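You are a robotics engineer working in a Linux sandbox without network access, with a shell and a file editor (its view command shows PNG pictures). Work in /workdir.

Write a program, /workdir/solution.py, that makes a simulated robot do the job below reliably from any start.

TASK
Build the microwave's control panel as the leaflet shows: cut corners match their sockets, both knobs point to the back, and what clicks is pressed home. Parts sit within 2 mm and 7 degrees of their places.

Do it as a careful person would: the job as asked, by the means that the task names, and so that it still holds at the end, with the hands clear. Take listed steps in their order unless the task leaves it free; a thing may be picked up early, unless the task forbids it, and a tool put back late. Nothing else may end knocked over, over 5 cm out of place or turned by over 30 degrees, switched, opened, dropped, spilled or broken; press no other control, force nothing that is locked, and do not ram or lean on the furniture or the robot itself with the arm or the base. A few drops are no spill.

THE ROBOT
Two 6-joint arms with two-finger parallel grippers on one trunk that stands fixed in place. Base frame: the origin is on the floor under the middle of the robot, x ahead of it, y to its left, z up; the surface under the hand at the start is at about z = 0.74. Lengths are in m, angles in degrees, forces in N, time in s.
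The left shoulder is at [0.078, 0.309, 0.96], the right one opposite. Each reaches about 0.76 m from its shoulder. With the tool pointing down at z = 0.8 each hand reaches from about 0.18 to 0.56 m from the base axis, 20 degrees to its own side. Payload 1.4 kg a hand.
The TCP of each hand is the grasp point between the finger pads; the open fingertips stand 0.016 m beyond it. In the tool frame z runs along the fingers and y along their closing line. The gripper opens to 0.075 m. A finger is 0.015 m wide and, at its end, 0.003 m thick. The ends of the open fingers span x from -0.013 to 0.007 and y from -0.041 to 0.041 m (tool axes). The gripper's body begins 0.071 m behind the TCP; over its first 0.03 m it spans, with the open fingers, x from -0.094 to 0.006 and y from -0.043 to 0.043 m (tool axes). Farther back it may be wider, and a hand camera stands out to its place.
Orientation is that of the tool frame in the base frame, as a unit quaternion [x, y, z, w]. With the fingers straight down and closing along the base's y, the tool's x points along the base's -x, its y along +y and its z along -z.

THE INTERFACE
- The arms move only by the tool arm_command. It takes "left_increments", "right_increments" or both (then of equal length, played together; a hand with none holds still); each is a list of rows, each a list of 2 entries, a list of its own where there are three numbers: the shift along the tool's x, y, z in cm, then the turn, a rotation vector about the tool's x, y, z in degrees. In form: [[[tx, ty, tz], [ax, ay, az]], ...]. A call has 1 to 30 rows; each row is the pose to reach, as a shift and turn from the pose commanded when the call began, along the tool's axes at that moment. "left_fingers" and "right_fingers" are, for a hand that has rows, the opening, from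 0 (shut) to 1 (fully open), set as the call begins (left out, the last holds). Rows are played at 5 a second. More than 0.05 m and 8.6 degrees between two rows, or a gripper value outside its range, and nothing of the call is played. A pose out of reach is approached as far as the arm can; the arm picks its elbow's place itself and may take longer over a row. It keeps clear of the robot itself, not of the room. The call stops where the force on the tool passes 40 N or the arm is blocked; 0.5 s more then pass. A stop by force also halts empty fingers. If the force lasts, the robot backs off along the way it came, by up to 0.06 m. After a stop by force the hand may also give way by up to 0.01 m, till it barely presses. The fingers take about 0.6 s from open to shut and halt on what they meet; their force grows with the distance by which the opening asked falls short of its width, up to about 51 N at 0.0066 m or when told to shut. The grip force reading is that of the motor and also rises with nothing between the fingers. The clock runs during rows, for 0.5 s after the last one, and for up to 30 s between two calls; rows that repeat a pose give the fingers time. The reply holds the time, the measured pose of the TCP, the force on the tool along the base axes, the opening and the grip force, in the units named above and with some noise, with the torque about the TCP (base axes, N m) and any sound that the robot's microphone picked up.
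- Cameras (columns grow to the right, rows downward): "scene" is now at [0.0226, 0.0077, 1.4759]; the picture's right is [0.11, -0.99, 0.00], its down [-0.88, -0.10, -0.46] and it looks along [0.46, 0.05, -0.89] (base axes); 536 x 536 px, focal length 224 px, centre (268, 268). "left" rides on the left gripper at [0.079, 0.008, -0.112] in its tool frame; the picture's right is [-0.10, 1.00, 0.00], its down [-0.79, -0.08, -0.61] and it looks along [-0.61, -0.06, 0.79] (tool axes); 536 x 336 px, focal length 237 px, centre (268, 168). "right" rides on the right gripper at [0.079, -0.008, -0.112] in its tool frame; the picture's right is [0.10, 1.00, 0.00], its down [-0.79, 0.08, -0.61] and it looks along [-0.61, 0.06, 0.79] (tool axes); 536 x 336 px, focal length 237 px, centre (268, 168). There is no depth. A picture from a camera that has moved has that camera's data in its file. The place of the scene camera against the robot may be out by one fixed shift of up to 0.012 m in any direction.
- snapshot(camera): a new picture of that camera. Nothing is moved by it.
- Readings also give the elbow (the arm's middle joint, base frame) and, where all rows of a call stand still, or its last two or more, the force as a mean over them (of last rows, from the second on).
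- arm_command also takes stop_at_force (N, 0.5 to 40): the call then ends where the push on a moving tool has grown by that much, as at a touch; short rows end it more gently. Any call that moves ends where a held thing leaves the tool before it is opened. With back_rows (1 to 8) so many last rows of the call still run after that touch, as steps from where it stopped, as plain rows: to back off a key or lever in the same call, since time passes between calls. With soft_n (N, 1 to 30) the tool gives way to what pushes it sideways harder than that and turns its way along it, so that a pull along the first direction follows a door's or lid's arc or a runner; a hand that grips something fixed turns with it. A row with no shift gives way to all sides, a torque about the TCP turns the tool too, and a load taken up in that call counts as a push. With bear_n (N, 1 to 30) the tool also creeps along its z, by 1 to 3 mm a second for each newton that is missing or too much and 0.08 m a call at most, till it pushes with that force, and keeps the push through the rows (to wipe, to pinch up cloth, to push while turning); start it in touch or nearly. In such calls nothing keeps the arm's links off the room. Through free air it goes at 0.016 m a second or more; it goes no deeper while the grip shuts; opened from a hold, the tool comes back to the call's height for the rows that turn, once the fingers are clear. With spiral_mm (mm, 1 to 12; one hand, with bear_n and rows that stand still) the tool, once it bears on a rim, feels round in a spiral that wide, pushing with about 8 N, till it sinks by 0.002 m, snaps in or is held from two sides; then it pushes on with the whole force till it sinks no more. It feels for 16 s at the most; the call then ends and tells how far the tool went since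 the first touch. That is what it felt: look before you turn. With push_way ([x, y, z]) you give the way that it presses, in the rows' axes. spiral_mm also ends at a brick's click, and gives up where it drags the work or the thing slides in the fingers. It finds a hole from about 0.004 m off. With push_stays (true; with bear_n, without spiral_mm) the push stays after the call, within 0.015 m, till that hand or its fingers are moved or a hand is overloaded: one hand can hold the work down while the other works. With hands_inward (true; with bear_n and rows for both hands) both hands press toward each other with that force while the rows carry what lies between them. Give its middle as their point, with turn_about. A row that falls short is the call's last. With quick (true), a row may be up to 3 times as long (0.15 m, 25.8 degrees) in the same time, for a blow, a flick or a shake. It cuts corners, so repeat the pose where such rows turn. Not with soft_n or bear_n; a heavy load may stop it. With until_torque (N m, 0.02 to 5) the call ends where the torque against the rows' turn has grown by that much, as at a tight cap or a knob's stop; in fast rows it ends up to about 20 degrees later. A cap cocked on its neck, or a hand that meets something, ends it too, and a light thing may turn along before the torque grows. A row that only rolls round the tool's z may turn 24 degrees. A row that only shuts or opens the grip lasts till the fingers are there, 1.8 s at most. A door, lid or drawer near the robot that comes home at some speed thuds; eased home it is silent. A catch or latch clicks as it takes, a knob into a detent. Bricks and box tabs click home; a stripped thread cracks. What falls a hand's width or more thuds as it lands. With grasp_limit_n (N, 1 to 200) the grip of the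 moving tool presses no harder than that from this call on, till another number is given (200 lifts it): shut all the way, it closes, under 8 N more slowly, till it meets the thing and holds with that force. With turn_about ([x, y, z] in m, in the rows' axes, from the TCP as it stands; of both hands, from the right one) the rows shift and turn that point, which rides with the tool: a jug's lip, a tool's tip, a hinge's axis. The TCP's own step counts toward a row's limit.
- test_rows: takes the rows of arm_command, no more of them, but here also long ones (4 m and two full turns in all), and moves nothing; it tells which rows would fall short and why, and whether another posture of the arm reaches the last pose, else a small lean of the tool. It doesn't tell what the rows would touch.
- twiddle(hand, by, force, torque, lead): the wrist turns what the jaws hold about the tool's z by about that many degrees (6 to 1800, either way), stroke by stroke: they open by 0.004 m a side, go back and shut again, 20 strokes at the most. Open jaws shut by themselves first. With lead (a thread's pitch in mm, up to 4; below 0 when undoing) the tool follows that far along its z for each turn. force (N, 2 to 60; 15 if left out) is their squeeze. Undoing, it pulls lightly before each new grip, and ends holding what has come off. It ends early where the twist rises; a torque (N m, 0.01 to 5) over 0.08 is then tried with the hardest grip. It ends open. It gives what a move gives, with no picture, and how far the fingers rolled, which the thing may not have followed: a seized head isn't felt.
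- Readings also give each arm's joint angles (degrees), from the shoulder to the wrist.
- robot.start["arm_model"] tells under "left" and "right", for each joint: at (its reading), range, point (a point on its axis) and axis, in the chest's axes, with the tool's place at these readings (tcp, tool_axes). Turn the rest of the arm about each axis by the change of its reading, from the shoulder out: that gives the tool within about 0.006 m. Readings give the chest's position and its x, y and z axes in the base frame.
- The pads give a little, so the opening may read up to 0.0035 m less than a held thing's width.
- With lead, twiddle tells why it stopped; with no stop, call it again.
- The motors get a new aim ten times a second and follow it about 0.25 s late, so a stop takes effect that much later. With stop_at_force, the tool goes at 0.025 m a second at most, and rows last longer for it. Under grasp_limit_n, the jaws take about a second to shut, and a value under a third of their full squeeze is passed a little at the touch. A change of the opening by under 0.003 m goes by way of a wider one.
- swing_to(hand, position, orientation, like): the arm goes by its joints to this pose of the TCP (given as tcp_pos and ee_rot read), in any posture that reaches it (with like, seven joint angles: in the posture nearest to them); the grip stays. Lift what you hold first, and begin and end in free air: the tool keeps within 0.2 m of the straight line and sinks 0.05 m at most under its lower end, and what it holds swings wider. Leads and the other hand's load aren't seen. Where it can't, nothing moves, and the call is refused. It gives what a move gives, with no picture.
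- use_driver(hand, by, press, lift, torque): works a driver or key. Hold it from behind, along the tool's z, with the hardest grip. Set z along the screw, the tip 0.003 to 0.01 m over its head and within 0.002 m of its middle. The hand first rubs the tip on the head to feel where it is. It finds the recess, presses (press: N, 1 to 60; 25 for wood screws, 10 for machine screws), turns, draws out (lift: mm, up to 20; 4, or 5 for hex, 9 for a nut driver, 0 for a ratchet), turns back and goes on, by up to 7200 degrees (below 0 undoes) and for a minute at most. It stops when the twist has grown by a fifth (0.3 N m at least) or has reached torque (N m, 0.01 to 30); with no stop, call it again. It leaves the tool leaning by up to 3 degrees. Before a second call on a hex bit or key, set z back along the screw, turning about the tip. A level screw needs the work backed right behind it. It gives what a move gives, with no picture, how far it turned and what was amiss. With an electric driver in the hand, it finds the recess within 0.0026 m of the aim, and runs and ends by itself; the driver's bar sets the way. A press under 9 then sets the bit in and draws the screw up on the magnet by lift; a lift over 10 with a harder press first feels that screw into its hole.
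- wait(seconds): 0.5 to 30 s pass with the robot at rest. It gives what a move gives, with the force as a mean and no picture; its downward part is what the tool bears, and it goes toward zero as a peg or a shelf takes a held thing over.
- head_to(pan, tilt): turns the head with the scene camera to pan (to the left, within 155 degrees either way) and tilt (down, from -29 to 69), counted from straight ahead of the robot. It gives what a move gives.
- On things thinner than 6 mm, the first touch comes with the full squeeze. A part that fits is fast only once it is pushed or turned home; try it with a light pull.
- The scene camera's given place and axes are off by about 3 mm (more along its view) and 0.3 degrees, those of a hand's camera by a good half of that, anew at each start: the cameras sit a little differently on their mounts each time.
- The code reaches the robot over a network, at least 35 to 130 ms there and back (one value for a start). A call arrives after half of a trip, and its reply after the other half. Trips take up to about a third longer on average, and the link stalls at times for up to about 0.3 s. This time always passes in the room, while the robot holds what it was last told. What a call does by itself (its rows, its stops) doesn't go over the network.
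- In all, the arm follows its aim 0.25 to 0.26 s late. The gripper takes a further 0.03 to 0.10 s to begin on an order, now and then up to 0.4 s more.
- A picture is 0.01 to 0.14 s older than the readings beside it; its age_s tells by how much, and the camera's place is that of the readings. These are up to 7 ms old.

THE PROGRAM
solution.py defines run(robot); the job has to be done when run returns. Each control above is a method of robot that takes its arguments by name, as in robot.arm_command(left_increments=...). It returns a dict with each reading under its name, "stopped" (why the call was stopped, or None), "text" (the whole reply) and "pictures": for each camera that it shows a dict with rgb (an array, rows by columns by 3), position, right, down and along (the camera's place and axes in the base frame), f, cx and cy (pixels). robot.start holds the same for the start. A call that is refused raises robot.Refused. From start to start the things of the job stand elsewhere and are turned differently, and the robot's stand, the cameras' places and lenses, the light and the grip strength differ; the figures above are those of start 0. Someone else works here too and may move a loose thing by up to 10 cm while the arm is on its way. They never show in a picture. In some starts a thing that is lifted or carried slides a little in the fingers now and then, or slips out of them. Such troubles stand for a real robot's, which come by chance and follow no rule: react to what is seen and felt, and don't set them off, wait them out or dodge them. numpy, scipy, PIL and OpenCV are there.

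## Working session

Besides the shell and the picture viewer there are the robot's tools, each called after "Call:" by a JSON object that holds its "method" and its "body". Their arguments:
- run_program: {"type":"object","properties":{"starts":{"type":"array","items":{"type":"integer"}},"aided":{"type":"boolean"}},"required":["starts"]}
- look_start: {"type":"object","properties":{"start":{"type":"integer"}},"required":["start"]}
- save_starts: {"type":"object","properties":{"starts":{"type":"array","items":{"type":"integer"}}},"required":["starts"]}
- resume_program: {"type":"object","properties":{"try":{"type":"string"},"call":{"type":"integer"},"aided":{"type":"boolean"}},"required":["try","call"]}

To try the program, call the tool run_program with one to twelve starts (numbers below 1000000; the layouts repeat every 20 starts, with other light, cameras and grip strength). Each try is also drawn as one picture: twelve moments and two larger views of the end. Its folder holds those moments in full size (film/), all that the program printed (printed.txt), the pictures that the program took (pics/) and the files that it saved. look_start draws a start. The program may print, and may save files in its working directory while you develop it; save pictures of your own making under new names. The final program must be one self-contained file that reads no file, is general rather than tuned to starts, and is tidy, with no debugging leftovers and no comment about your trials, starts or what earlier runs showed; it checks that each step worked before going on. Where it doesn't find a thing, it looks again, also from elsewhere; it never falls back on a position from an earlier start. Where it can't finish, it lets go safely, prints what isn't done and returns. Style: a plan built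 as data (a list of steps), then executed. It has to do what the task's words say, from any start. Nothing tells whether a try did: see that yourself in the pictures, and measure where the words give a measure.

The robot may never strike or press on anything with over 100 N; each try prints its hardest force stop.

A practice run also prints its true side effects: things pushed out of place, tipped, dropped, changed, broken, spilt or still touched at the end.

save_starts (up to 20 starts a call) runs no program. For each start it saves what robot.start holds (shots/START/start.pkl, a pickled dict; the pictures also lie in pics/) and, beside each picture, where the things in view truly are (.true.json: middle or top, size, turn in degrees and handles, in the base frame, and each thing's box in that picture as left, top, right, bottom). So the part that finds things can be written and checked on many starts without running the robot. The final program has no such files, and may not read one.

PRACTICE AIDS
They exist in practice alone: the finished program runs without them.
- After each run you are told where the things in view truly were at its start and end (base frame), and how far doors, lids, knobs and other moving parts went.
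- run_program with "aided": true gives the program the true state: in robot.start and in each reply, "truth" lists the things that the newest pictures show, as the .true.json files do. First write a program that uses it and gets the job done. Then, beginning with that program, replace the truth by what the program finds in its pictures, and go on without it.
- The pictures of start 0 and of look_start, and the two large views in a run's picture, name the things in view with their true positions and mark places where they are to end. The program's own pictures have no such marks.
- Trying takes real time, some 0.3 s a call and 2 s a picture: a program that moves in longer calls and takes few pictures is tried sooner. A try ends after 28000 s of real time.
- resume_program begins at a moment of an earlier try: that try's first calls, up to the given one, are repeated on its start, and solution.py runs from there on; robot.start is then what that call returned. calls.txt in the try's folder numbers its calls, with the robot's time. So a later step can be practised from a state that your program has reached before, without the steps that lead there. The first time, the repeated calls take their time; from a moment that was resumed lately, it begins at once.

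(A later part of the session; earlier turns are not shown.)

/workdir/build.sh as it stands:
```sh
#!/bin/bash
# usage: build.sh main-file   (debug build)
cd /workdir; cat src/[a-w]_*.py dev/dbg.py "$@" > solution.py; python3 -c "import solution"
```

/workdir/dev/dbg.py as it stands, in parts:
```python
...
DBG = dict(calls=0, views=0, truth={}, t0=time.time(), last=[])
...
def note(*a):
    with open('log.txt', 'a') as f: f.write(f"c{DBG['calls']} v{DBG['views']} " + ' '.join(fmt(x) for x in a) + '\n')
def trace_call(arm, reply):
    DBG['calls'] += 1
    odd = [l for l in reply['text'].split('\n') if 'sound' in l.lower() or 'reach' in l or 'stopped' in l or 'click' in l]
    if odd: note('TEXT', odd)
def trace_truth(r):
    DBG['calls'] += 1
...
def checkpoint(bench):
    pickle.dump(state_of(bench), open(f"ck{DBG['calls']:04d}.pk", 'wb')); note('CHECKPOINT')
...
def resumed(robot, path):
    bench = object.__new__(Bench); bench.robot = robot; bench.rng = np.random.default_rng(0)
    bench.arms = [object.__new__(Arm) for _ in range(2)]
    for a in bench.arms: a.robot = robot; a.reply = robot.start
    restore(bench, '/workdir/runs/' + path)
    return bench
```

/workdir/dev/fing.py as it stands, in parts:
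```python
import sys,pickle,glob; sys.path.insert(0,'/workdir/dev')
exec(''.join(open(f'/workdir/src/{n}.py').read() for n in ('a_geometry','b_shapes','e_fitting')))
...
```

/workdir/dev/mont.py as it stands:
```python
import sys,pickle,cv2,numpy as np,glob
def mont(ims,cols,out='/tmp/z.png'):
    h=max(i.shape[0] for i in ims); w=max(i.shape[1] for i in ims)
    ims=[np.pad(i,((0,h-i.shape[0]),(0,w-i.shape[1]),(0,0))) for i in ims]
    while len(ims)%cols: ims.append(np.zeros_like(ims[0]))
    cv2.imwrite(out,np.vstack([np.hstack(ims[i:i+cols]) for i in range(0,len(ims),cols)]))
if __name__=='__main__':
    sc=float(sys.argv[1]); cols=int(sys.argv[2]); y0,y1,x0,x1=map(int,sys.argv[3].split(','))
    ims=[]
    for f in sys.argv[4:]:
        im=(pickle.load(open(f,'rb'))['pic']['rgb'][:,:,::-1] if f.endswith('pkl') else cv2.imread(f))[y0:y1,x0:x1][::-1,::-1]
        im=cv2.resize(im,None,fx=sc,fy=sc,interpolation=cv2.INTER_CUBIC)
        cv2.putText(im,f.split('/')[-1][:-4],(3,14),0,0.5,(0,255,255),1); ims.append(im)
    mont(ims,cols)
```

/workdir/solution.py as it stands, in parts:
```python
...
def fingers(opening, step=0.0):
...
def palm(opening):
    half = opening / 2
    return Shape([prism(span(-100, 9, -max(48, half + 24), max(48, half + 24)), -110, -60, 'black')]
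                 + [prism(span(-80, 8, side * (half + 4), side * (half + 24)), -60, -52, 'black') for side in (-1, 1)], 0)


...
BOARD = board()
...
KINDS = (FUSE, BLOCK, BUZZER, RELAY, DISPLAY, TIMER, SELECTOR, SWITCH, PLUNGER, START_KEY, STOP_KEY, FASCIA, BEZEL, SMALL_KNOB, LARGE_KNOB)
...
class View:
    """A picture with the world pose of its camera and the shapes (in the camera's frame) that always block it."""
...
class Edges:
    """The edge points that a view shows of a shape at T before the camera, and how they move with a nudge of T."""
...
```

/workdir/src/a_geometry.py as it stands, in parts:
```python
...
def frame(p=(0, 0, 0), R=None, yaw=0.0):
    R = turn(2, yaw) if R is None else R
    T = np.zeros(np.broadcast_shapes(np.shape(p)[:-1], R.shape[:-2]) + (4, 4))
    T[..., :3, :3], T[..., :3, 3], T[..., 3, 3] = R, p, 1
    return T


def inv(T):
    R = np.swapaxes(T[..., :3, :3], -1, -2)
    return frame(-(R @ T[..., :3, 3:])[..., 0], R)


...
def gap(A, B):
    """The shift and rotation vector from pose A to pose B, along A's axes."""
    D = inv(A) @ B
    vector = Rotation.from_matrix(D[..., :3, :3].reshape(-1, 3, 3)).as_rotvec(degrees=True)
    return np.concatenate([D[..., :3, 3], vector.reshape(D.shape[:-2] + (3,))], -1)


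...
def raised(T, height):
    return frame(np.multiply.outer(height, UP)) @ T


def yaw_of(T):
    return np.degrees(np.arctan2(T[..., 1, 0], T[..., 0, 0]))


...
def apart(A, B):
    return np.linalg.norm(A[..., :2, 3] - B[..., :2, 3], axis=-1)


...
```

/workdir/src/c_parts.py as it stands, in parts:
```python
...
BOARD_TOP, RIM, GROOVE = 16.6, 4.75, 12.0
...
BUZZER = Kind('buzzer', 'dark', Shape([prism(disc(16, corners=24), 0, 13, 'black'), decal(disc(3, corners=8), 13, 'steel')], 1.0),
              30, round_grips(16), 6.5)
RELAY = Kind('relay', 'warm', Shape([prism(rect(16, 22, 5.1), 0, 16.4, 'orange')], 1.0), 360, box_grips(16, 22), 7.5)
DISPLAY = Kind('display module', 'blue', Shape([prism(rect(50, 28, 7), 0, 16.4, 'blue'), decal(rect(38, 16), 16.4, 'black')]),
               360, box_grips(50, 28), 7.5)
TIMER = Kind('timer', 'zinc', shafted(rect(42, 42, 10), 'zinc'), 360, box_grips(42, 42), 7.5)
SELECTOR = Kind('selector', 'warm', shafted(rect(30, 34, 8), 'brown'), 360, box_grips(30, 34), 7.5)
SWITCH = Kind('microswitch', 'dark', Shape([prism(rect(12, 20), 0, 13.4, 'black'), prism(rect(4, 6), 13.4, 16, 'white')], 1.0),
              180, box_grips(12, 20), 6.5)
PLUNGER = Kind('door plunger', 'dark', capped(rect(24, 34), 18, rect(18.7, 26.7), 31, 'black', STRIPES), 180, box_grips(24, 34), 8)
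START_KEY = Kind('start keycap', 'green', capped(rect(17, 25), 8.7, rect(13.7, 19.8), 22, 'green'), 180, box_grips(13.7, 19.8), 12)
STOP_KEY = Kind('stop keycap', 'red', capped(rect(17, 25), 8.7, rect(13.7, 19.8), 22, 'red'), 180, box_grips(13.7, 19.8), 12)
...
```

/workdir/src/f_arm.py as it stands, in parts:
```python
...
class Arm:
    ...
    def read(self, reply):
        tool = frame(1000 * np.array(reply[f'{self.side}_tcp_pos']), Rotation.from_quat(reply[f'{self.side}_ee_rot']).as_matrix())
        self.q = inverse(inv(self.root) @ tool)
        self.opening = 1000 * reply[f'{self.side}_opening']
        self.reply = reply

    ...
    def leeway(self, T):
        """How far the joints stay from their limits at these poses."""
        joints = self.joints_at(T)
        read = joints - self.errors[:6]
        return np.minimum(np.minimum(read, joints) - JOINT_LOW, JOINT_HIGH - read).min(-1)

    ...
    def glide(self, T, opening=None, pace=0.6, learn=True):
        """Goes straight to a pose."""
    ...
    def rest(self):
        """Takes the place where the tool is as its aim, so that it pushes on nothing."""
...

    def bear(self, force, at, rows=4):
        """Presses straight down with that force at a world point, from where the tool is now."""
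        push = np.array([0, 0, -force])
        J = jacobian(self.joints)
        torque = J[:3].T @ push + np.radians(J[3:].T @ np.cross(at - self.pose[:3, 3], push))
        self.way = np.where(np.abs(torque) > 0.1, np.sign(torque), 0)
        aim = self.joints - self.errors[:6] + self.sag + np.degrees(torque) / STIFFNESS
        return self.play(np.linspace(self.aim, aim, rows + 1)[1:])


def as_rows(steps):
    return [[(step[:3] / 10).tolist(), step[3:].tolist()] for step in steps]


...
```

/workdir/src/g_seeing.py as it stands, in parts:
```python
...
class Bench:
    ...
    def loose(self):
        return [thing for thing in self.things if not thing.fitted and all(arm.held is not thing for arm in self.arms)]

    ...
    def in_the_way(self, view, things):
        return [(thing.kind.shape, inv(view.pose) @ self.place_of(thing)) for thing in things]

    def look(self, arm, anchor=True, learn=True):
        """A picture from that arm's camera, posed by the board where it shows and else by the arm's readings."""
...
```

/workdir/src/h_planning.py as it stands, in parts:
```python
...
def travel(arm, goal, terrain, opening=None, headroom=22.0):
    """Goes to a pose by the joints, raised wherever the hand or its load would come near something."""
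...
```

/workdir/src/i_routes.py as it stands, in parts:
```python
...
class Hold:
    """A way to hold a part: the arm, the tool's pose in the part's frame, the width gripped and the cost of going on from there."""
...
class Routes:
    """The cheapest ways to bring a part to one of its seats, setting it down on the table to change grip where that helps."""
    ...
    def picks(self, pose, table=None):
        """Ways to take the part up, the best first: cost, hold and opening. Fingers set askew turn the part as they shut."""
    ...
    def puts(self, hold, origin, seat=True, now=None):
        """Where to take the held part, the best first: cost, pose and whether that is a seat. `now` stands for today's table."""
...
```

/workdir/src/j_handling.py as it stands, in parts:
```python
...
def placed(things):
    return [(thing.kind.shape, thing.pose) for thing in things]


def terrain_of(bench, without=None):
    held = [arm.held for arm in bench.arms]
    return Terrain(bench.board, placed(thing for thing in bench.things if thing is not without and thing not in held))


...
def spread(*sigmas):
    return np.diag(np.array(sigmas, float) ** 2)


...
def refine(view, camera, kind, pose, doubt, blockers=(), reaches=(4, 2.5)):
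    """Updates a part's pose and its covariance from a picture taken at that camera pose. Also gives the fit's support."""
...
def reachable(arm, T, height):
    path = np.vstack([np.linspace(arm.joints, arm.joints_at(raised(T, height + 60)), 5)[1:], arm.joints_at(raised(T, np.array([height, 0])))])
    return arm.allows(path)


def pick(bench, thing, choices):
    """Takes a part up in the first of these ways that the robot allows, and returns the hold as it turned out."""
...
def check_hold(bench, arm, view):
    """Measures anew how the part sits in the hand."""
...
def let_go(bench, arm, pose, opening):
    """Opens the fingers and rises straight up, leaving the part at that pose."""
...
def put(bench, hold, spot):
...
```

View /workdir/start0/pics/000_scene.png

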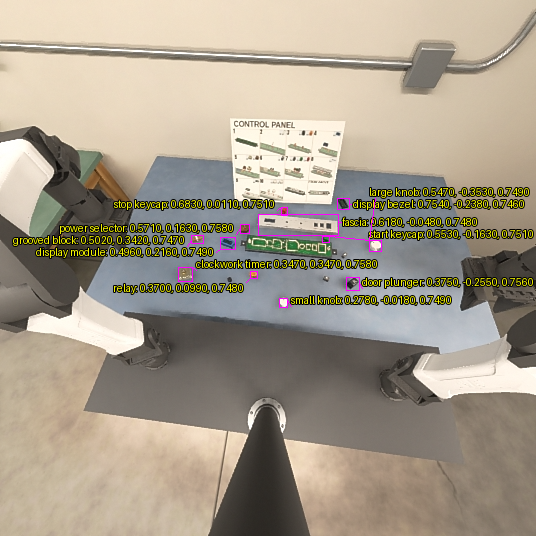

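```bash
cd /workdir && ls runs/002_start1 runs/003_start0 runs/004_start0 runs/003_start0/pics runs/004_start0/pics | head -80; cat runs/016_start0/calls.txt | tail -42 | cut -c1-250; cat shots/0/pics/000_scene.true.json | head -c 3000
```

```text
runs/002_start1:
pics

runs/003_start0:
calls.txt
film
film.png
pics
printed.txt
solution.py

runs/003_start0/pics:
000_left.json
000_left.png
000_right.json
000_right.png
000_scene.json
000_scene.png
003_right.json
003_right.png
005_right.json
005_right.png
008_right.json
008_right.png
010_right.json
010_right.png
012_right.json
012_right.png
014_right.json
014_right.png
016_right.json
016_right.png

runs/004_start0:
calls.txt
film
film.png
leaf10.pkl
leaf2.pkl
leaf3.pkl
leaf7.pkl
leaf8.pkl
leaf9.pkl
pics
printed.txt
solution.py

runs/004_start0/pics:
000_left.json
000_left.png
000_right.json
000_right.png
000_scene.json
000_scene.png
004_right.json
004_right.png
006_right.json
006_right.png
013_left.json
013_left.png
015_left.json
015_left.png
017_left.json
017_left.png
019_left.json
019_left.png
99 178.9 s snapshot
100 180.3 s arm_command
101 180.3 s snapshot
102 181.6 s arm_command
103 181.7 s snapshot
104 183.1 s arm_command
105 183.2 s snapshot
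106 200.6 s arm_command
107 201.4 s swing_to
108 201.4 s snapshot
109 203.0 s arm_command
110 204.6 s arm_command
111 204.6 s snapshot
112 205.4 s test_rows
113 205.5 s test_rows
114 210.1 s arm_command
115 210.1 s test_rows
116 214.3 s arm_command
117 214.4 s snapshot
118 217.1 s arm_command
119 217.2 s snapshot
120 218.6 s arm_command
121 218.7 s snapshot
122 220.3 s arm_command
123 220.3 s snapshot
124 221.9 s arm_command
125 222.0 s snapshot
126 222.1 s test_rows
127 222.2 s test_rows
128 226.6 s arm_command
129 226.7 s snapshot
130 228.2 s arm_command
131 228.3 s snapshot
132 229.7 s arm_command
133 229.8 s snapshot
134 231.2 s arm_command
135 231.2 s snapshot
136 232.5 s arm_command
137 232.6 s snapshot
138 233.8 s arm_command
139 233.8 s snapshot
140 237.2 s arm_command
{"time_s": 0.0, "things": [{"name": "power selector", "centre": [0.571, 0.163, 0.758], "size": [0.03, 0.034, 0.035], "yaw": -176.0, "tilt": 0, "foot_top_z": [0.74, 0.775], "box": [240, 224, 249, 233]}, {"name": "clockwork timer", "centre": [0.347, 0.347, 0.758], "size": [0.042, 0.042, 0.035], "yaw": -66.0, "tilt": 0, "foot_top_z": [0.74, 0.775], "box": [178, 267, 192, 281]}, {"name": "stop keycap", "centre": [0.683, 0.011, 0.751], "size": [0.017, 0.025, 0.022], "yaw": 75.0, "tilt": 0, "foot_top_z": [0.74, 0.762], "box": [281, 207, 287, 215]}, {"name": "start keycap", "centre": [0.553, -0.163, 0.751], "size": [0.017, 0.025, 0.022], "yaw": 163.0, "tilt": 0, "foot_top_z": [0.74, 0.762], "box": [322, 236, 329, 242]}, {"name": "door plunger", "centre": [0.375, -0.255, 0.756], "size": [0.024, 0.034, 0.031], "yaw": -137.0, "tilt": 0, "foot_top_z": [0.74, 0.771], "box": [346, 277, 359, 290]}, {"name": "display module", "centre": [0.496, 0.216, 0.749], "size": [0.05, 0.028, 0.018], "yaw": -107.0, "tilt": 0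, "foot_top_z": [0.74, 0.758], "box": [220, 237, 235, 249]}, {"name": "relay", "centre": [0.37, 0.099, 0.748], "size": [0.016, 0.022, 0.017], "yaw": -9.0, "tilt": 0, "foot_top_z": [0.74, 0.757], "box": [250, 271, 257, 278]}, {"name": "buzzer", "centre": [0.342, 0.18, 0.747], "size": [0.016, 0.016, 0.014], "yaw": -49.0, "tilt": 0, "foot_top_z": [0.74, 0.754]}, {"name": "line fuse", "centre": [0.502, 0.342, 0.755], "size": [0.006, 0.032, 0.006], "yaw": -62.0, "tilt": 0, "foot_top_z": [0.752, 0.758]}, {"name": "microswitch", "centre": [0.383, -0.164, 0.748], "size": [0.012, 0.02, 0.016], "yaw": -18.0, "tilt": 0, "foot_top_z": [0.74, 0.756]}, {"name": "fascia", "centre": [0.618, -0.048, 0.748], "size": [0.32, 0.058, 0.016], "yaw": -90.0, "tilt": 0, "foot_top_z": [0.74, 0.756], "box": [258, 214, 338, 235]}, {"name": "display bezel", "centre": [0.754, -0.238, 0.746], "size": [0.052, 0.028, 0.011], "yaw": -159.0, "tilt": 0, "foot_top_z": [0.74, 0.751], "box": [337, 198, 349, 209]}, {"name": "small knob", "centre": [0.278, -0.018, 0.749], "size": [0.028, 0.028, 0.018], "yaw": -98.0, "tilt": 0, "foot_top_z": [0.74, 0.758], "box": [279, 298, 287, 307]}, {"name": "large knob", "centre": [0.547, -0.353, 0.749], "size": [0.038, 0.038, 0.018], "yaw": -42.0, "tilt": 0, "foot_top_z": [0.74, 0.758], "box": [369, 240, 381, 251]}, {"name": "grooved block", "centre": [0.502, 0.342, 0.747], "size": [0.04, 0.016, 0.015], "yaw": -62.0, "tilt": 0, "foot_top_z": [0.74, 0.754], "box": [191, 235, 203, 243]}]}
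```

```bash
cd /workdir && python3 - <<'E'
import pickle,cv2,numpy as np,sys
sys.path.insert(0,'dev')
from mont import mont
ims=[]
for n in (2,3,7,8,9,10):
    d=pickle.load(open(f'runs/004_start0/leaf{n}.pkl','rb'))
    p=d['pic'] if 'pic' in d else d
    im=np.ascontiguousarray(p['rgb'][::-1,::-1,::-1])
    ims.append(cv2.resize(im,None,fx=1.4,fy=1.4,interpolation=cv2.INTER_CUBIC))
mont(ims,2)
E
```

```text
(no output)
```

View /tmp/z.png

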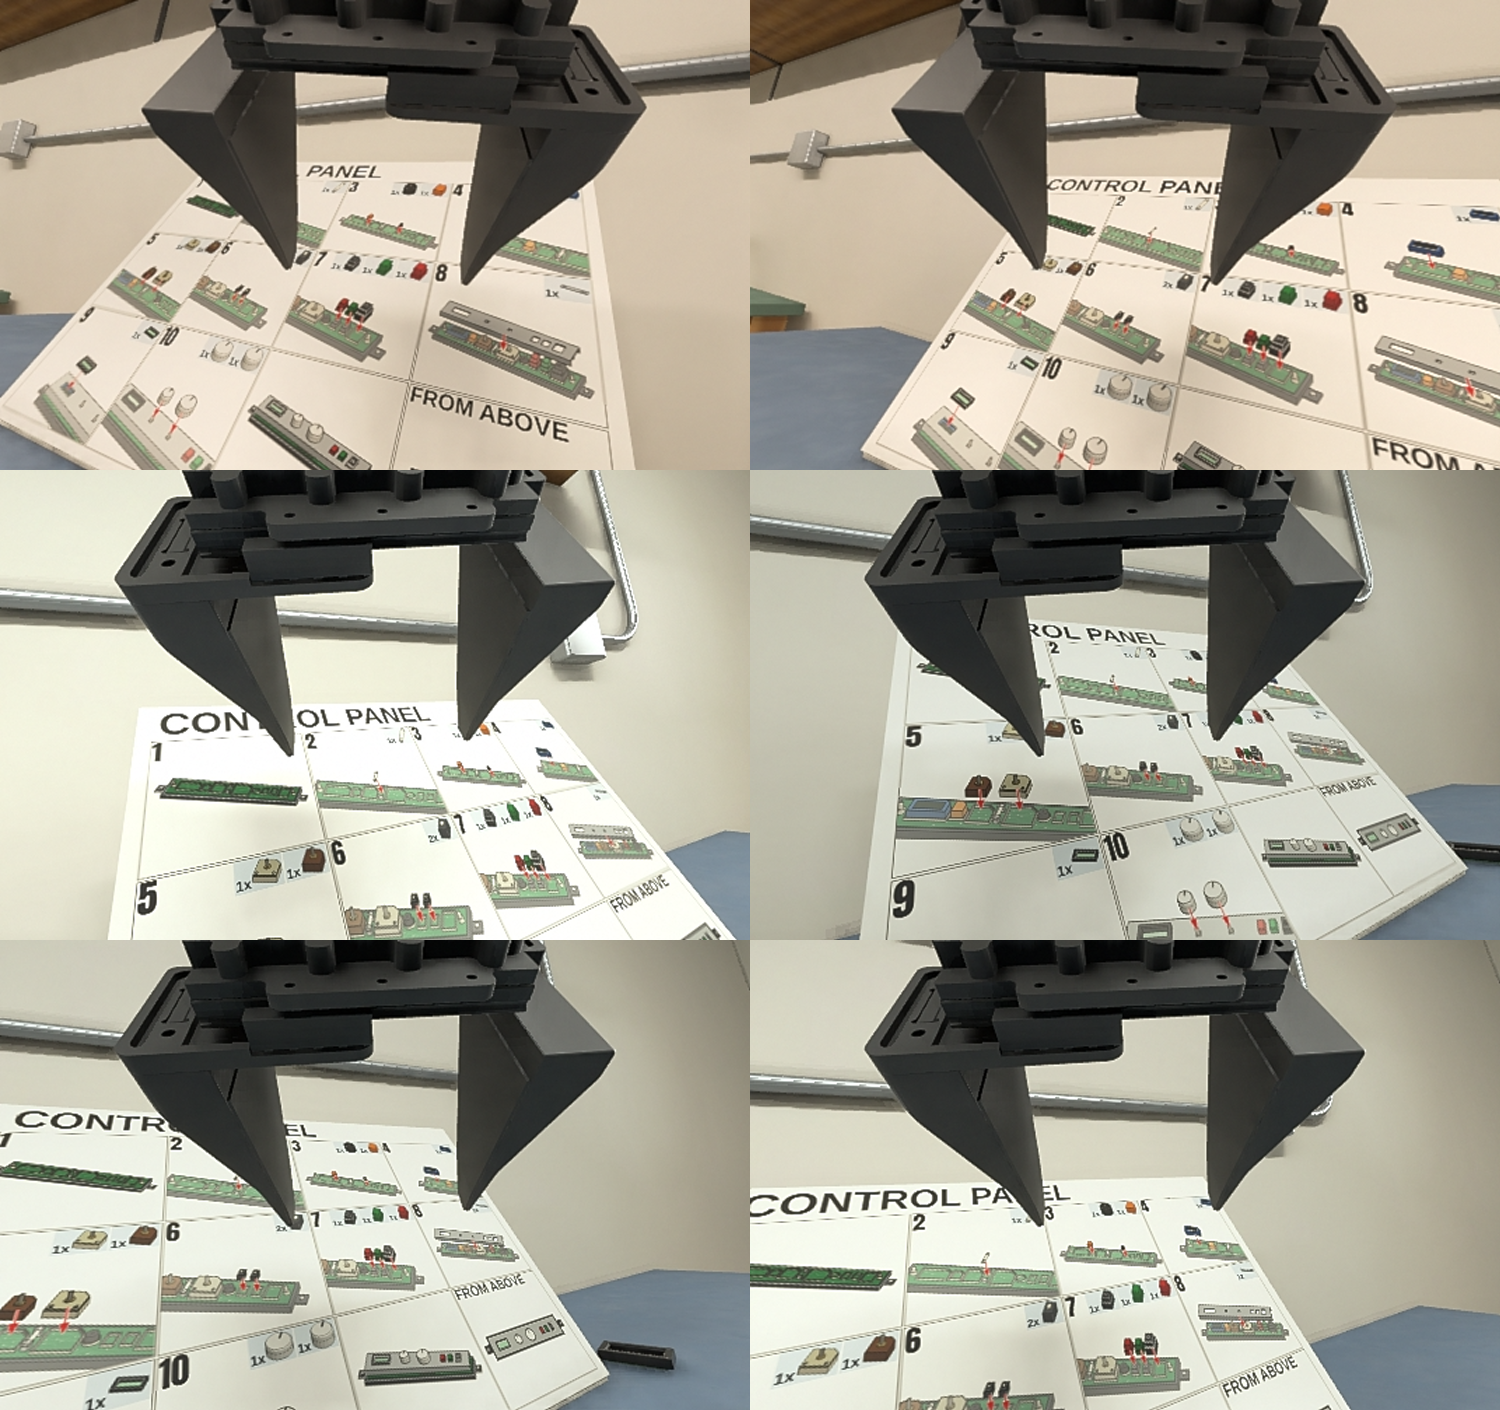

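```bash
cd /workdir && python3 - <<'E'
import re
s=open('src/f_arm.py').read()
a=s.index('    def bear(self')
b=s.index('def as_rows')
s=s[:a]+'''    def press(self, force, seek=None, rows=3):
        """Presses straight down with that force; with seek, it first feels round that far for a way in. Returns the reply."""
        options = {f'{self.side}_increments': as_rows(np.zeros((rows, 6))), 'bear_n': force, 'push_way': (-self.pose[2, :3]).tolist()}
        before = self.pose  #D
        self.read(self.robot.arm_command(**options, **({} if seek is None else {'spiral_mm': seek})))
        self.aim, self.way = self.q.copy(), np.zeros(6)
        DBG['calls'] += 1  #D
        note('  press', force, seek, self.pose[:3, 3] - before[:3, 3], gist(self.reply), np.array(self.reply[f'{self.side}_ft_force']))  #D
        return self.reply


'''+s[b:]
open('src/f_arm.py','w').write(s)
s=open('dev/dbg.py').read()
s=s.replace('''    odd = [l for l in reply['text'].split('\\n') if 'sound' in l.lower() or 'reach' in l or 'stopped' in l or 'click' in l]
''','''    odd = gist(reply)[1:]
''').replace('def trace_call','''def gist(reply):
    return [l for l in reply['text'].split('\\n') if l and not l.startswith(('left_', 'right_', 'chest', 'head')) and 'joints allow' not in l]
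def trace_call''')
open('dev/dbg.py','w').write(s)
E
cat > dev/x_seat.py <<'E'
@dataclass
class Step:
    kind: Kind
    x: float
    foot: float
    entry: float


PLAN = [Step(BUZZER, 50, 0, RIM), Step(RELAY, -74, 0, RIM), Step(DISPLAY, -114, 0, RIM), Step(TIMER, 14, 0, RIM), Step(SELECTOR, -44, 0, RIM),
        Step(SWITCH, 74, 0, RIM), Step(SWITCH, 98, 0, RIM), Step(PLUNGER, 126, 0, RIM), Step(START_KEY, 98, 9, 16), Step(STOP_KEY, 74, 9, 16)]


def seat(bench, hold, step, goal, skip=False):
    arm = hold.arm
    rise = step.entry - step.foot
    note('SEAT', yaw_of(goal), 'pitch', np.degrees(np.arcsin(-hold.tool[2, 0])), 'heading', yaw_of(goal @ hold.tool) - 180, 'leeway', arm.leeway(goal @ hold.tool))
    def measure(learn=False):
        view = bench.look(arm, learn=learn)
        check_hold(bench, arm, view)
        miss = gap(goal, view.pose @ inv(arm.mount) @ arm.in_hand)
        note('  MISS', view.anchored, miss, [(np.array(t['centre']), np.array(t['foot_top_z'])*1000, t['tilt']) for t in DBG['last'] if apart(frame(np.array(t['centre'])*1000), goal) < 8])
        return view, miss
    if not skip:
        travel(arm, raised(goal, rise + 18) @ inv(arm.in_hand), terrain_of(bench))
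    view, miss = measure(True)
    for height in () if skip else (8, 3, 3, 3):
        arm.glide(view.to_arm @ raised(goal, rise + height) @ inv(arm.in_hand))
        view, miss = measure()
        if height == 3 and np.hypot(*miss[:2]) < 1.5: break
    checkpoint(bench)
    arm.glide(view.to_arm @ raised(goal, rise - 1) @ inv(arm.in_hand), learn=False)
    arm.press(14, 3)
    view, miss = measure()
    arm.press(30, rows=15)
    view, miss = measure()
    p = arm.pose
    arm.glide(raised(arm.pose, 4), learn=False)
    note('  pull', arm.pose[:3, 3] - p[:3, 3], np.array(arm.reply[f'{arm.side}_ft_force']))
    view, miss = measure()
    arm.press(14, 3)
    p = arm.pose
    thing = let_go(bench, arm, goal, hold.width + 3)
    note('  lifted', arm.pose[:3, 3] - p[:3, 3]); p = arm.pose
    arm.rest()
    note('  rest', arm.pose[:3, 3] - p[:3, 3])
    thing.fitted = True
    view = bench.look(arm, learn=False)
    new, _, support = refine(view, view.pose, step.kind, goal, spread(1, 1, 2, 2, 2, 2), bench.in_the_way(view, [t for t in bench.things if t.fitted and t is not thing]))
    note('  AFTER', gap(goal, new), support, [(np.array(t['centre']), np.array(t['foot_top_z'])*1000, t['tilt']) for t in DBG['last'] if apart(frame(np.array(t['centre'])*1000), goal) < 8])


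def fit(bench, step):
    kind = step.kind
    seats = bench.board @ frame([step.x, 0, step.foot], yaw=np.arange(0, 360, kind.period))
    for attempt in range(5):
      try:
        thing = max((t for t in bench.loose() if t.kind is kind), key=lambda t: t.score)
        routes = Routes(bench, kind, seats, placed(t for t in bench.things if t is not thing))
        hold = pick(bench, thing, routes.picks(thing.pose))
      except Trouble as e:
        note('TROUBLE', e)
        if 'moved' in str(e): continue
        raise
      for cost, pose, is_seat in routes.puts(hold, thing.pose):
            if reachable(hold.arm, pose @ hold.tool, 25):
                break
      if is_seat:
            return seat(bench, hold, step, pose)
      put(bench, hold, pose)


def run(robot):
    bench = resumed(robot, '016_start0/ck0137.pk')
    arm = bench.arms[0]
    seat(bench, Hold(arm, inv(arm.in_hand), 22), PLAN[1], bench.board @ frame([-74, 0, 0]), True)
    for step in PLAN[2:]:
        fit(bench, step)
        checkpoint(bench)
E
./build.sh dev/x_seat.py
```

```text
(no output)
```

Call:
{"method": "resume_program", "body": {"try": "016_start0", "call": 137, "aided": true}}

```text
start 0: the program crashed; ended at 392 s after 90 calls; force stops 0; side effects: none; picture: runs/017_start0/film.png
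truly, at the start (base frame, m): power selector middle [0.571, 0.163, 0.758], turned -176.0 degrees; clockwork timer middle [0.347, 0.347, 0.758], turned -66.0 degrees; stop keycap middle [0.683, 0.011, 0.751], turned 75.0 degrees; start keycap middle [0.553, -0.163, 0.751], turned 163.0 degrees; door plunger middle [0.375, -0.255, 0.756], turned -137.0 degrees; display module middle [0.496, 0.216, 0.749], turned -107.0 degrees; relay middle [0.37, 0.099, 0.748], turned -9.0 degrees; buzzer middle [0.342, 0.18, 0.747], turned -49.0 degrees; line fuse middle [0.502, 0.342, 0.755], turned -62.0 degrees; microswitch middle [0.383, -0.164, 0.748], turned -18.0 degrees; fascia middle [0.618, -0.048, 0.748], turned -90.0 degrees; display bezel middle [0.754, -0.238, 0.746], turned -159.0 degrees; small knob middle [0.278, -0.018, 0.749], turned -98.0 degrees; large knob middle [0.547, -0.353, 0.749], turned -42.0 degrees; grooved block middle [0.502, 0.342, 0.747], turned -62.0 degrees
truly, at the end (base frame, m): power selector middle [0.571, 0.163, 0.758], turned -176.0 degrees; clockwork timer middle [0.509, -0.04, 0.779], turned -87.0 degrees; stop keycap middle [0.683, 0.011, 0.751], turned 75.0 degrees; start keycap middle [0.553, -0.163, 0.751], turned 163.0 degrees; door plunger middle [0.375, -0.255, 0.756], turned -137.0 degrees; display module middle [0.496, 0.216, 0.749], turned -107.0 degrees; relay middle [0.505, 0.054, 0.765], turned -89.0 degrees; fascia middle [0.618, -0.048, 0.748], turned -90.0 degrees; display bezel middle [0.754, -0.238, 0.746], turned -159.0 degrees; small knob middle [0.278, -0.018, 0.749], turned -98.0 degrees; large knob middle [0.547, -0.353, 0.749], turned -42.0 degrees; grooved block middle [0.502, 0.342, 0.747], turned -62.0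 degrees; leaflet middle [0.829, 0.028, 0.873], turned -86.0 degrees
Traceback (most recent call last):
  File "solution.py", line 1493, in run
    fit(bench, step)
    ~~~^^^^^^^^^^^^^
  File "solution.py", line 1475, in fit
    hold = pick(bench, thing, routes.picks(thing.pose))
  File "solution.py", line 1293, in pick
    raise Trouble(f'the {kind.name} is not where it was')
<run_path>.Trouble: the selector is not where it was
```

```bash
cd /workdir && grep -v "settle\|anchor \|in hand" runs/017_start0/log.txt | cut -c1-330
```

```text
c137 v54 SEAT -91.18 pitch 18.09 heading -91.33 leeway 27.88
c138 v55   MISS True [1.22 -3.83 5.75 0.24 0.83 -0.70] []
c138 v55 CHECKPOINT
c140 v55   press 14 3 [-0.39 0.58 -6.76] [clock: 235.9 the left tool went since the first touch: [0.0, 0.0001, 0.0] stopped in row 3 (left hand): it sank and bears again, or is held from two sides; the commanded pose is now the measured one] [1.10 -0.60 2.70]
c141 v56   MISS True [-0.65 0.50 -2.65 0.18 2.56 0.43] []
c142 v56   press 30 None [-0.39 -0.80 -3.23] [clock: 239.8] [-5.60 3.50 24.90]
c143 v57   MISS True [-0.39 0.98 -2.58 0.71 3.47 0.78] []
c144 v57   pull [0.46 0.27 0.69] [-0.90 2.20 21.60]
c145 v58   MISS True [-0.52 1.19 -2.44 0.59 3.99 0.80] []
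c146 v58   press 14 3 [-0.49 0.12 2.68] [clock: 248.1 the left tool went since the first touch: [-0.0003, -0.0001, 0.0002] stopped in row 3 (left hand): it sank and bears again, or is held from two sides; the commanded pose is now the measured one] [1.00 -0.70 -0.80]
c148 v58   lifted [2.67 -0.34 34.17]
c149 v58   rest [-0.53 -0.50 0.14]
c150 v59   AFTER [-0.22 0.35 -0.25 1.25 2.32 -1.16] 0.81 []
c151 v59 PICK display module [505.43 211.02] -107.87 left cost 0.01 width 28 opening 48.00 pitch 16.00 heading -107.93
c154 v60   saw stop keycap [686.68 3.00] 67.24 374.69 [0.81]
c154 v60   saw selector [578.05 151.48] -175.34 228.33 [0.37 0.43 0.85]
c154 v60   saw display module [503.91 210.42] 72.33 193.73 [0.59]
c154 v60   saw fascia [622.47 -59.28] -91.14 411.28 [0.77]
c154 v60   saw microswitch [628.73 29.97] 54.61 333.89 [0.30 0.43]
c154 v60   saw bezel [507.44 205.04] 71.96 195.41 [0.38 0.47 0.43 0.51]
c154 v60 TROUBLE the display module has moved
c155 v60   test left hand would fall short: row 4, 5, 6 (row 4: joint 6 at its end (1 is at the shoulder); short by 0.017 m and 154.0 degrees; another posture of the arm reaches the last pose)
c156 v60   test left hand would fall short: row 4, 5, 6 (row 4: joint 6 at its end (1 is at the shoulder); short by 0.017 m and 153.0 degrees; another posture of the arm reaches the last pose)
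c157 v60   test left hand would fall short: row 4, 5, 6 (row 4: joint 6 at its end (1 is at the shoulder); short by 0.016 m and 156.0 degrees; another posture of the arm reaches the last pose)
c158 v60 PICK display module [503.91 210.42] 72.33 left cost 0.17 width 28 opening 48.00 pitch 30.00 heading -287.64
c162 v61   saw relay [516.31 327.53] 29.56 277.56 [0.37 0.78 0.28]
c162 v61   saw display module [502.99 208.47] -107.21 181.57 [0.76]
c162 v61   saw microswitch [342.75 387.03] 22.07 343.36 [0.34 0.42]
c162 v61   saw microswitch [505.26 214.47] 145.83 185.98 [0.39 0.51 0.34 0.36]
c162 v61 TROUBLE the display module has moved
c163 v61 PICK display module [502.99 208.47] -107.21 left cost 0.01 width 28 opening 48.00 pitch 16.00 heading -107.22
c167 v62   saw display module [504.78 211.42] 71.56 190.87 [0.57]
c167 v62   saw bezel [508.18 205.82] 71.74 192.83 [0.39 0.47 0.36 0.49]
c167 v62 TROUBLE the display module has moved
c168 v62 PICK display module [504.78 211.42] 71.56 left cost 0.01 width 28 opening 48.00 pitch 16.00 heading -288.43
c172 v63 gone microswitch [360.18 395.59]
c172 v63   saw display module [503.03 208.52] -107.21 189.79 [0.77]
c172 v63   saw large knob [360.55 339.29] 27.31 295.08 [0.02 0.37 0.46]
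c172 v63   saw microswitch [373.01 331.75] 108.52 285.10 [0.25 0.54]
c172 v63   saw microswitch [503.39 209.03] -1.28 189.88 [0.38 0.47 0.38 0.43]
c172 v63 TROUBLE the display module has moved
c173 v63 PICK display module [503.03 208.52] -107.21 left cost 0.01 width 28 opening 48.00 pitch 16.00 heading -107.23
c177 v64   saw display module [504.69 210.39] 72.23 190.83 [0.59]
c177 v64   saw bezel [508.36 205.03] 71.82 192.53 [0.38 0.48 0.28 0.49]
c177 v64 TROUBLE the display module has moved
c177 v64 CHECKPOINT
c178 v64 PICK timer [358.02 343.22] -67.45 left cost 0.25 width 42 opening 62.00 pitch 30.00 heading -67.47
c181 v65 gone microswitch [342.75 387.03]
c181 v65   saw grooved block [510.63 336.16] 117.87 268.94 [0.79 0.53 0.15]
c181 v65   saw timer [357.35 341.99] -67.36 185.89 [0.84]
c181 v65   saw fascia [768.82 80.29] -89.12 611.35 [0.52]
c181 v65   saw microswitch [359.00 323.58] 102.88 198.90 [0.55 0.55]
c181 v65   fuse 0.83 [-0.07 0.10 12.03 -0.03 0.08 -1.57]
c183 v66   track [1.75 -0.24 -0.54 0.29 0.06 -0.00] 0.84 z -1.39 sd [0.84 0.14 0.60 0.37 0.36 0.38] tool [-6.15 0.34 -12.95 0.18 0.03 -0.20]
c187 v67   track [0.04 0.93 -0.24 0.06 -0.08 0.04] 0.85 z -1.62 sd [0.65 0.12 0.39 0.29 0.28 0.30] tool [1.25 -1.12 0.18 0.20 -0.05 -0.32]
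c188 v67   gripped 40.90 51.30
c189 v68   track [0.02 0.29 0.07 0.16 -0.16 0.00] 0.84 z -1.55 sd [0.59 0.16 0.34 0.38 0.34 0.46] tool [1.12 -0.10 0.23 0.40 0.05 -0.23]
c192 v69 SEAT -91.18 pitch 29.95 heading -91.00 leeway 16.60
c195 v70   MISS True [-2.20 0.78 22.80 0.03 0.29 0.22] []
c197 v71   MISS True [-1.91 0.36 11.02 -0.41 0.35 0.49] []
c199 v72   MISS True [-1.93 -0.96 5.41 -0.16 0.69 -0.04] []
c201 v73   MISS True [-1.79 -0.75 4.77 0.21 0.78 -0.22] []
c203 v74   MISS True [-0.91 0.04 5.81 -0.14 -0.20 0.03] []
c203 v74 CHECKPOINT
c205 v74   press 14 3 [6.16 -4.56 -3.10] [clock: 345.9 the left tool went since the first touch: [0.0002, -0.0001, -0.0002]] [-2.10 1.00 8.90]
c206 v75   MISS True [7.11 11.83 5.43 6.49 -5.91 -0.07] []
c207 v75   press 30 None [1.42 -2.23 -3.42] [clock: 350.1] [-5.70 8.40 26.30]
c208 v76   MISS True [9.84 14.43 5.48 6.74 -7.32 0.19] []
c209 v76   pull [0.38 -0.53 0.61] [-5.40 7.10 23.10]
c210 v77   MISS True [9.71 14.64 5.60 6.79 -6.70 0.10] []
c211 v77   press 14 3 [0.49 0.37 2.15] [clock: 369.3 the left tool went since the first touch: [0.0002, -0.0002, 0.0002]] [2.70 -0.50 9.90]
c213 v77   lifted [-11.41 7.29 -5.74]
c214 v77   rest [2.83 0.23 0.68]
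c215 v78   AFTER [-0.47 0.75 -0.93 -0.62 1.00 -1.66] 0.54 [[[0.51 -0.04 0.78] [761.00 796.00] 0]]
c215 v78 CHECKPOINT
c216 v78 PICK selector [578.05 151.48] -175.34 left cost 0.17 width 30 opening 50.00 pitch 30.00 heading -85.35
c219 v79   saw start keycap [554.84 -161.53] 170.58 464.08 [0.62]
c219 v79   saw selector [579.06 157.38] 1.68 181.55 [0.44 0.42 0.50]
c219 v79   saw fascia [621.43 -59.93] -91.62 369.98 [0.79]
c219 v79   saw microswitch [814.14 -171.41] 169.18 528.02 [0.43 0.58]
c219 v79   saw microswitch [291.78 -14.48] 15.34 434.08 [0.53 0.66 0.40]
c219 v79 TROUBLE the selector has moved
c220 v79 PICK selector [579.06 157.38] 1.68 left cost 0.02 width 34 opening 54.00 pitch 23.00 heading -358.32
c223 v80   saw selector [579.49 150.52] -176.95 186.90 [0.36 0.31 0.86]
c223 v80   saw fascia [621.94 -62.60] -91.78 312.67 [0.81]
c223 v80   saw bezel [644.71 38.79] 86.01 265.00 [0.24 0.17 0.48]
c223 v80 TROUBLE the selector has moved
c224 v80 PICK selector [579.49 150.52] -176.95 left cost 0.17 width 30 opening 50.00 pitch 30.00 heading -86.97
c227 v81   saw selector [578.90 157.89] 0.77 178.54 [0.44 0.44 0.50]
c227 v81   saw microswitch [293.26 -14.24] 16.00 432.46 [0.51 0.63 0.39]
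c227 v81   saw buzzer [578.38 128.93] -1.63 199.83 [0.48]
c227 v81 TROUBLE the selector is not where it was
```

View /workdir/runs/017_start0/film.png

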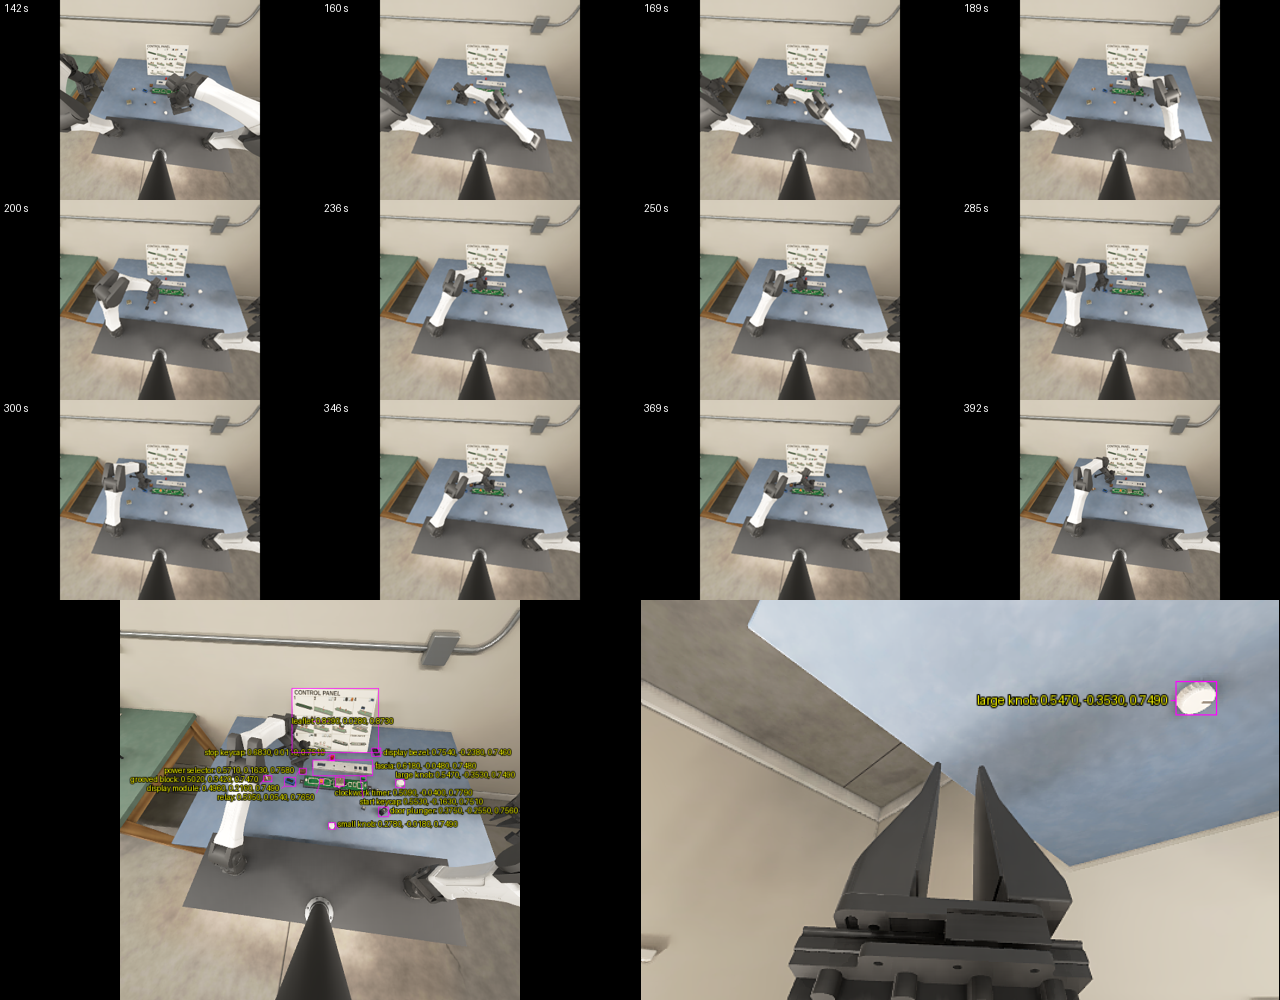

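```bash
cd /workdir
cat > dev/show.py <<'E'
"""show.py RUN scale crop v1 v2 ... : views with model overlays. crop = 'all' or 'tip' or y0,y1,x0,x1 ; suffix r on view = raw"""
import sys,pickle
sys.path[:0]=['/workdir','/workdir/dev']
from solution import *
from mont import mont
K={k.name:k for k in KINDS}
def load(run,n):
    d=pickle.load(open(f'/workdir/runs/{run}/v{int(n):03d}.pkl','rb'))
    rgb=cv2.imdecode(d['png'],1); hand=inv(d['mount'])
    v=View(dict(rgb=rgb,f=d['f'],cx=268,cy=168),d['pose'],[(fingers(d['opening']),hand),(palm(d['opening']),hand)])
    v.anchored=d['anchored']; v.to_arm=np.eye(4)
    return v,d
def draw(v,items,sc,crop=(0,336,0,536),label=''):
    y0,y1,x0,x1=crop
    im=cv2.resize(np.ascontiguousarray(v.rgb[y0:y1,x0:x1,::-1].astype('u1')),None,fx=sc,fy=sc,interpolation=cv2.INTER_CUBIC)
    for shape,T,col in items:
        e=Edges(v,shape,inv(v.pose)@T,v.blockers)
        for p in (e.uv+0.5-[x0,y0])*sc: cv2.circle(im,(int(p[0]),int(p[1])),0 if sc<3 else 1,col,-1)
    im=np.ascontiguousarray(im[::-1,::-1]); cv2.putText(im,label,(3,14),0,0.5,(0,255,255),1)
    return im
if __name__=='__main__':
    run,sc,crop=sys.argv[1],float(sys.argv[2]),sys.argv[3]
    crop={'all':(0,336,0,536),'tip':(70,220,160,376),'wide':(40,260,100,436)}.get(crop) or tuple(map(int,crop.split(',')))
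    ims=[]
    for n in sys.argv[4:]:
        v,d=load(run,n.rstrip('r'))
        items=[]
        if not n.endswith('r'):
            items=[(BOARD,d['board'],(255,255,0))]+[(K[k].shape,T,(255,0,255)) for k,T,f in d['things'] if not (d['held'] and d['held'][0]==k)]
            if d['held']: items.append((K[d['held'][0]].shape,v.pose@inv(d['mount'])@d['held'][1],(0,255,255)))
        ims.append(draw(v,items,sc,crop,n))
    mont(ims,max(1,min(len(ims),int(1600//ims[0].shape[1]))))
E
python3 dev/show.py 017_start0 2.4 tip 60r 61r 79r 80r 74 75
```

```text
(no output)
```

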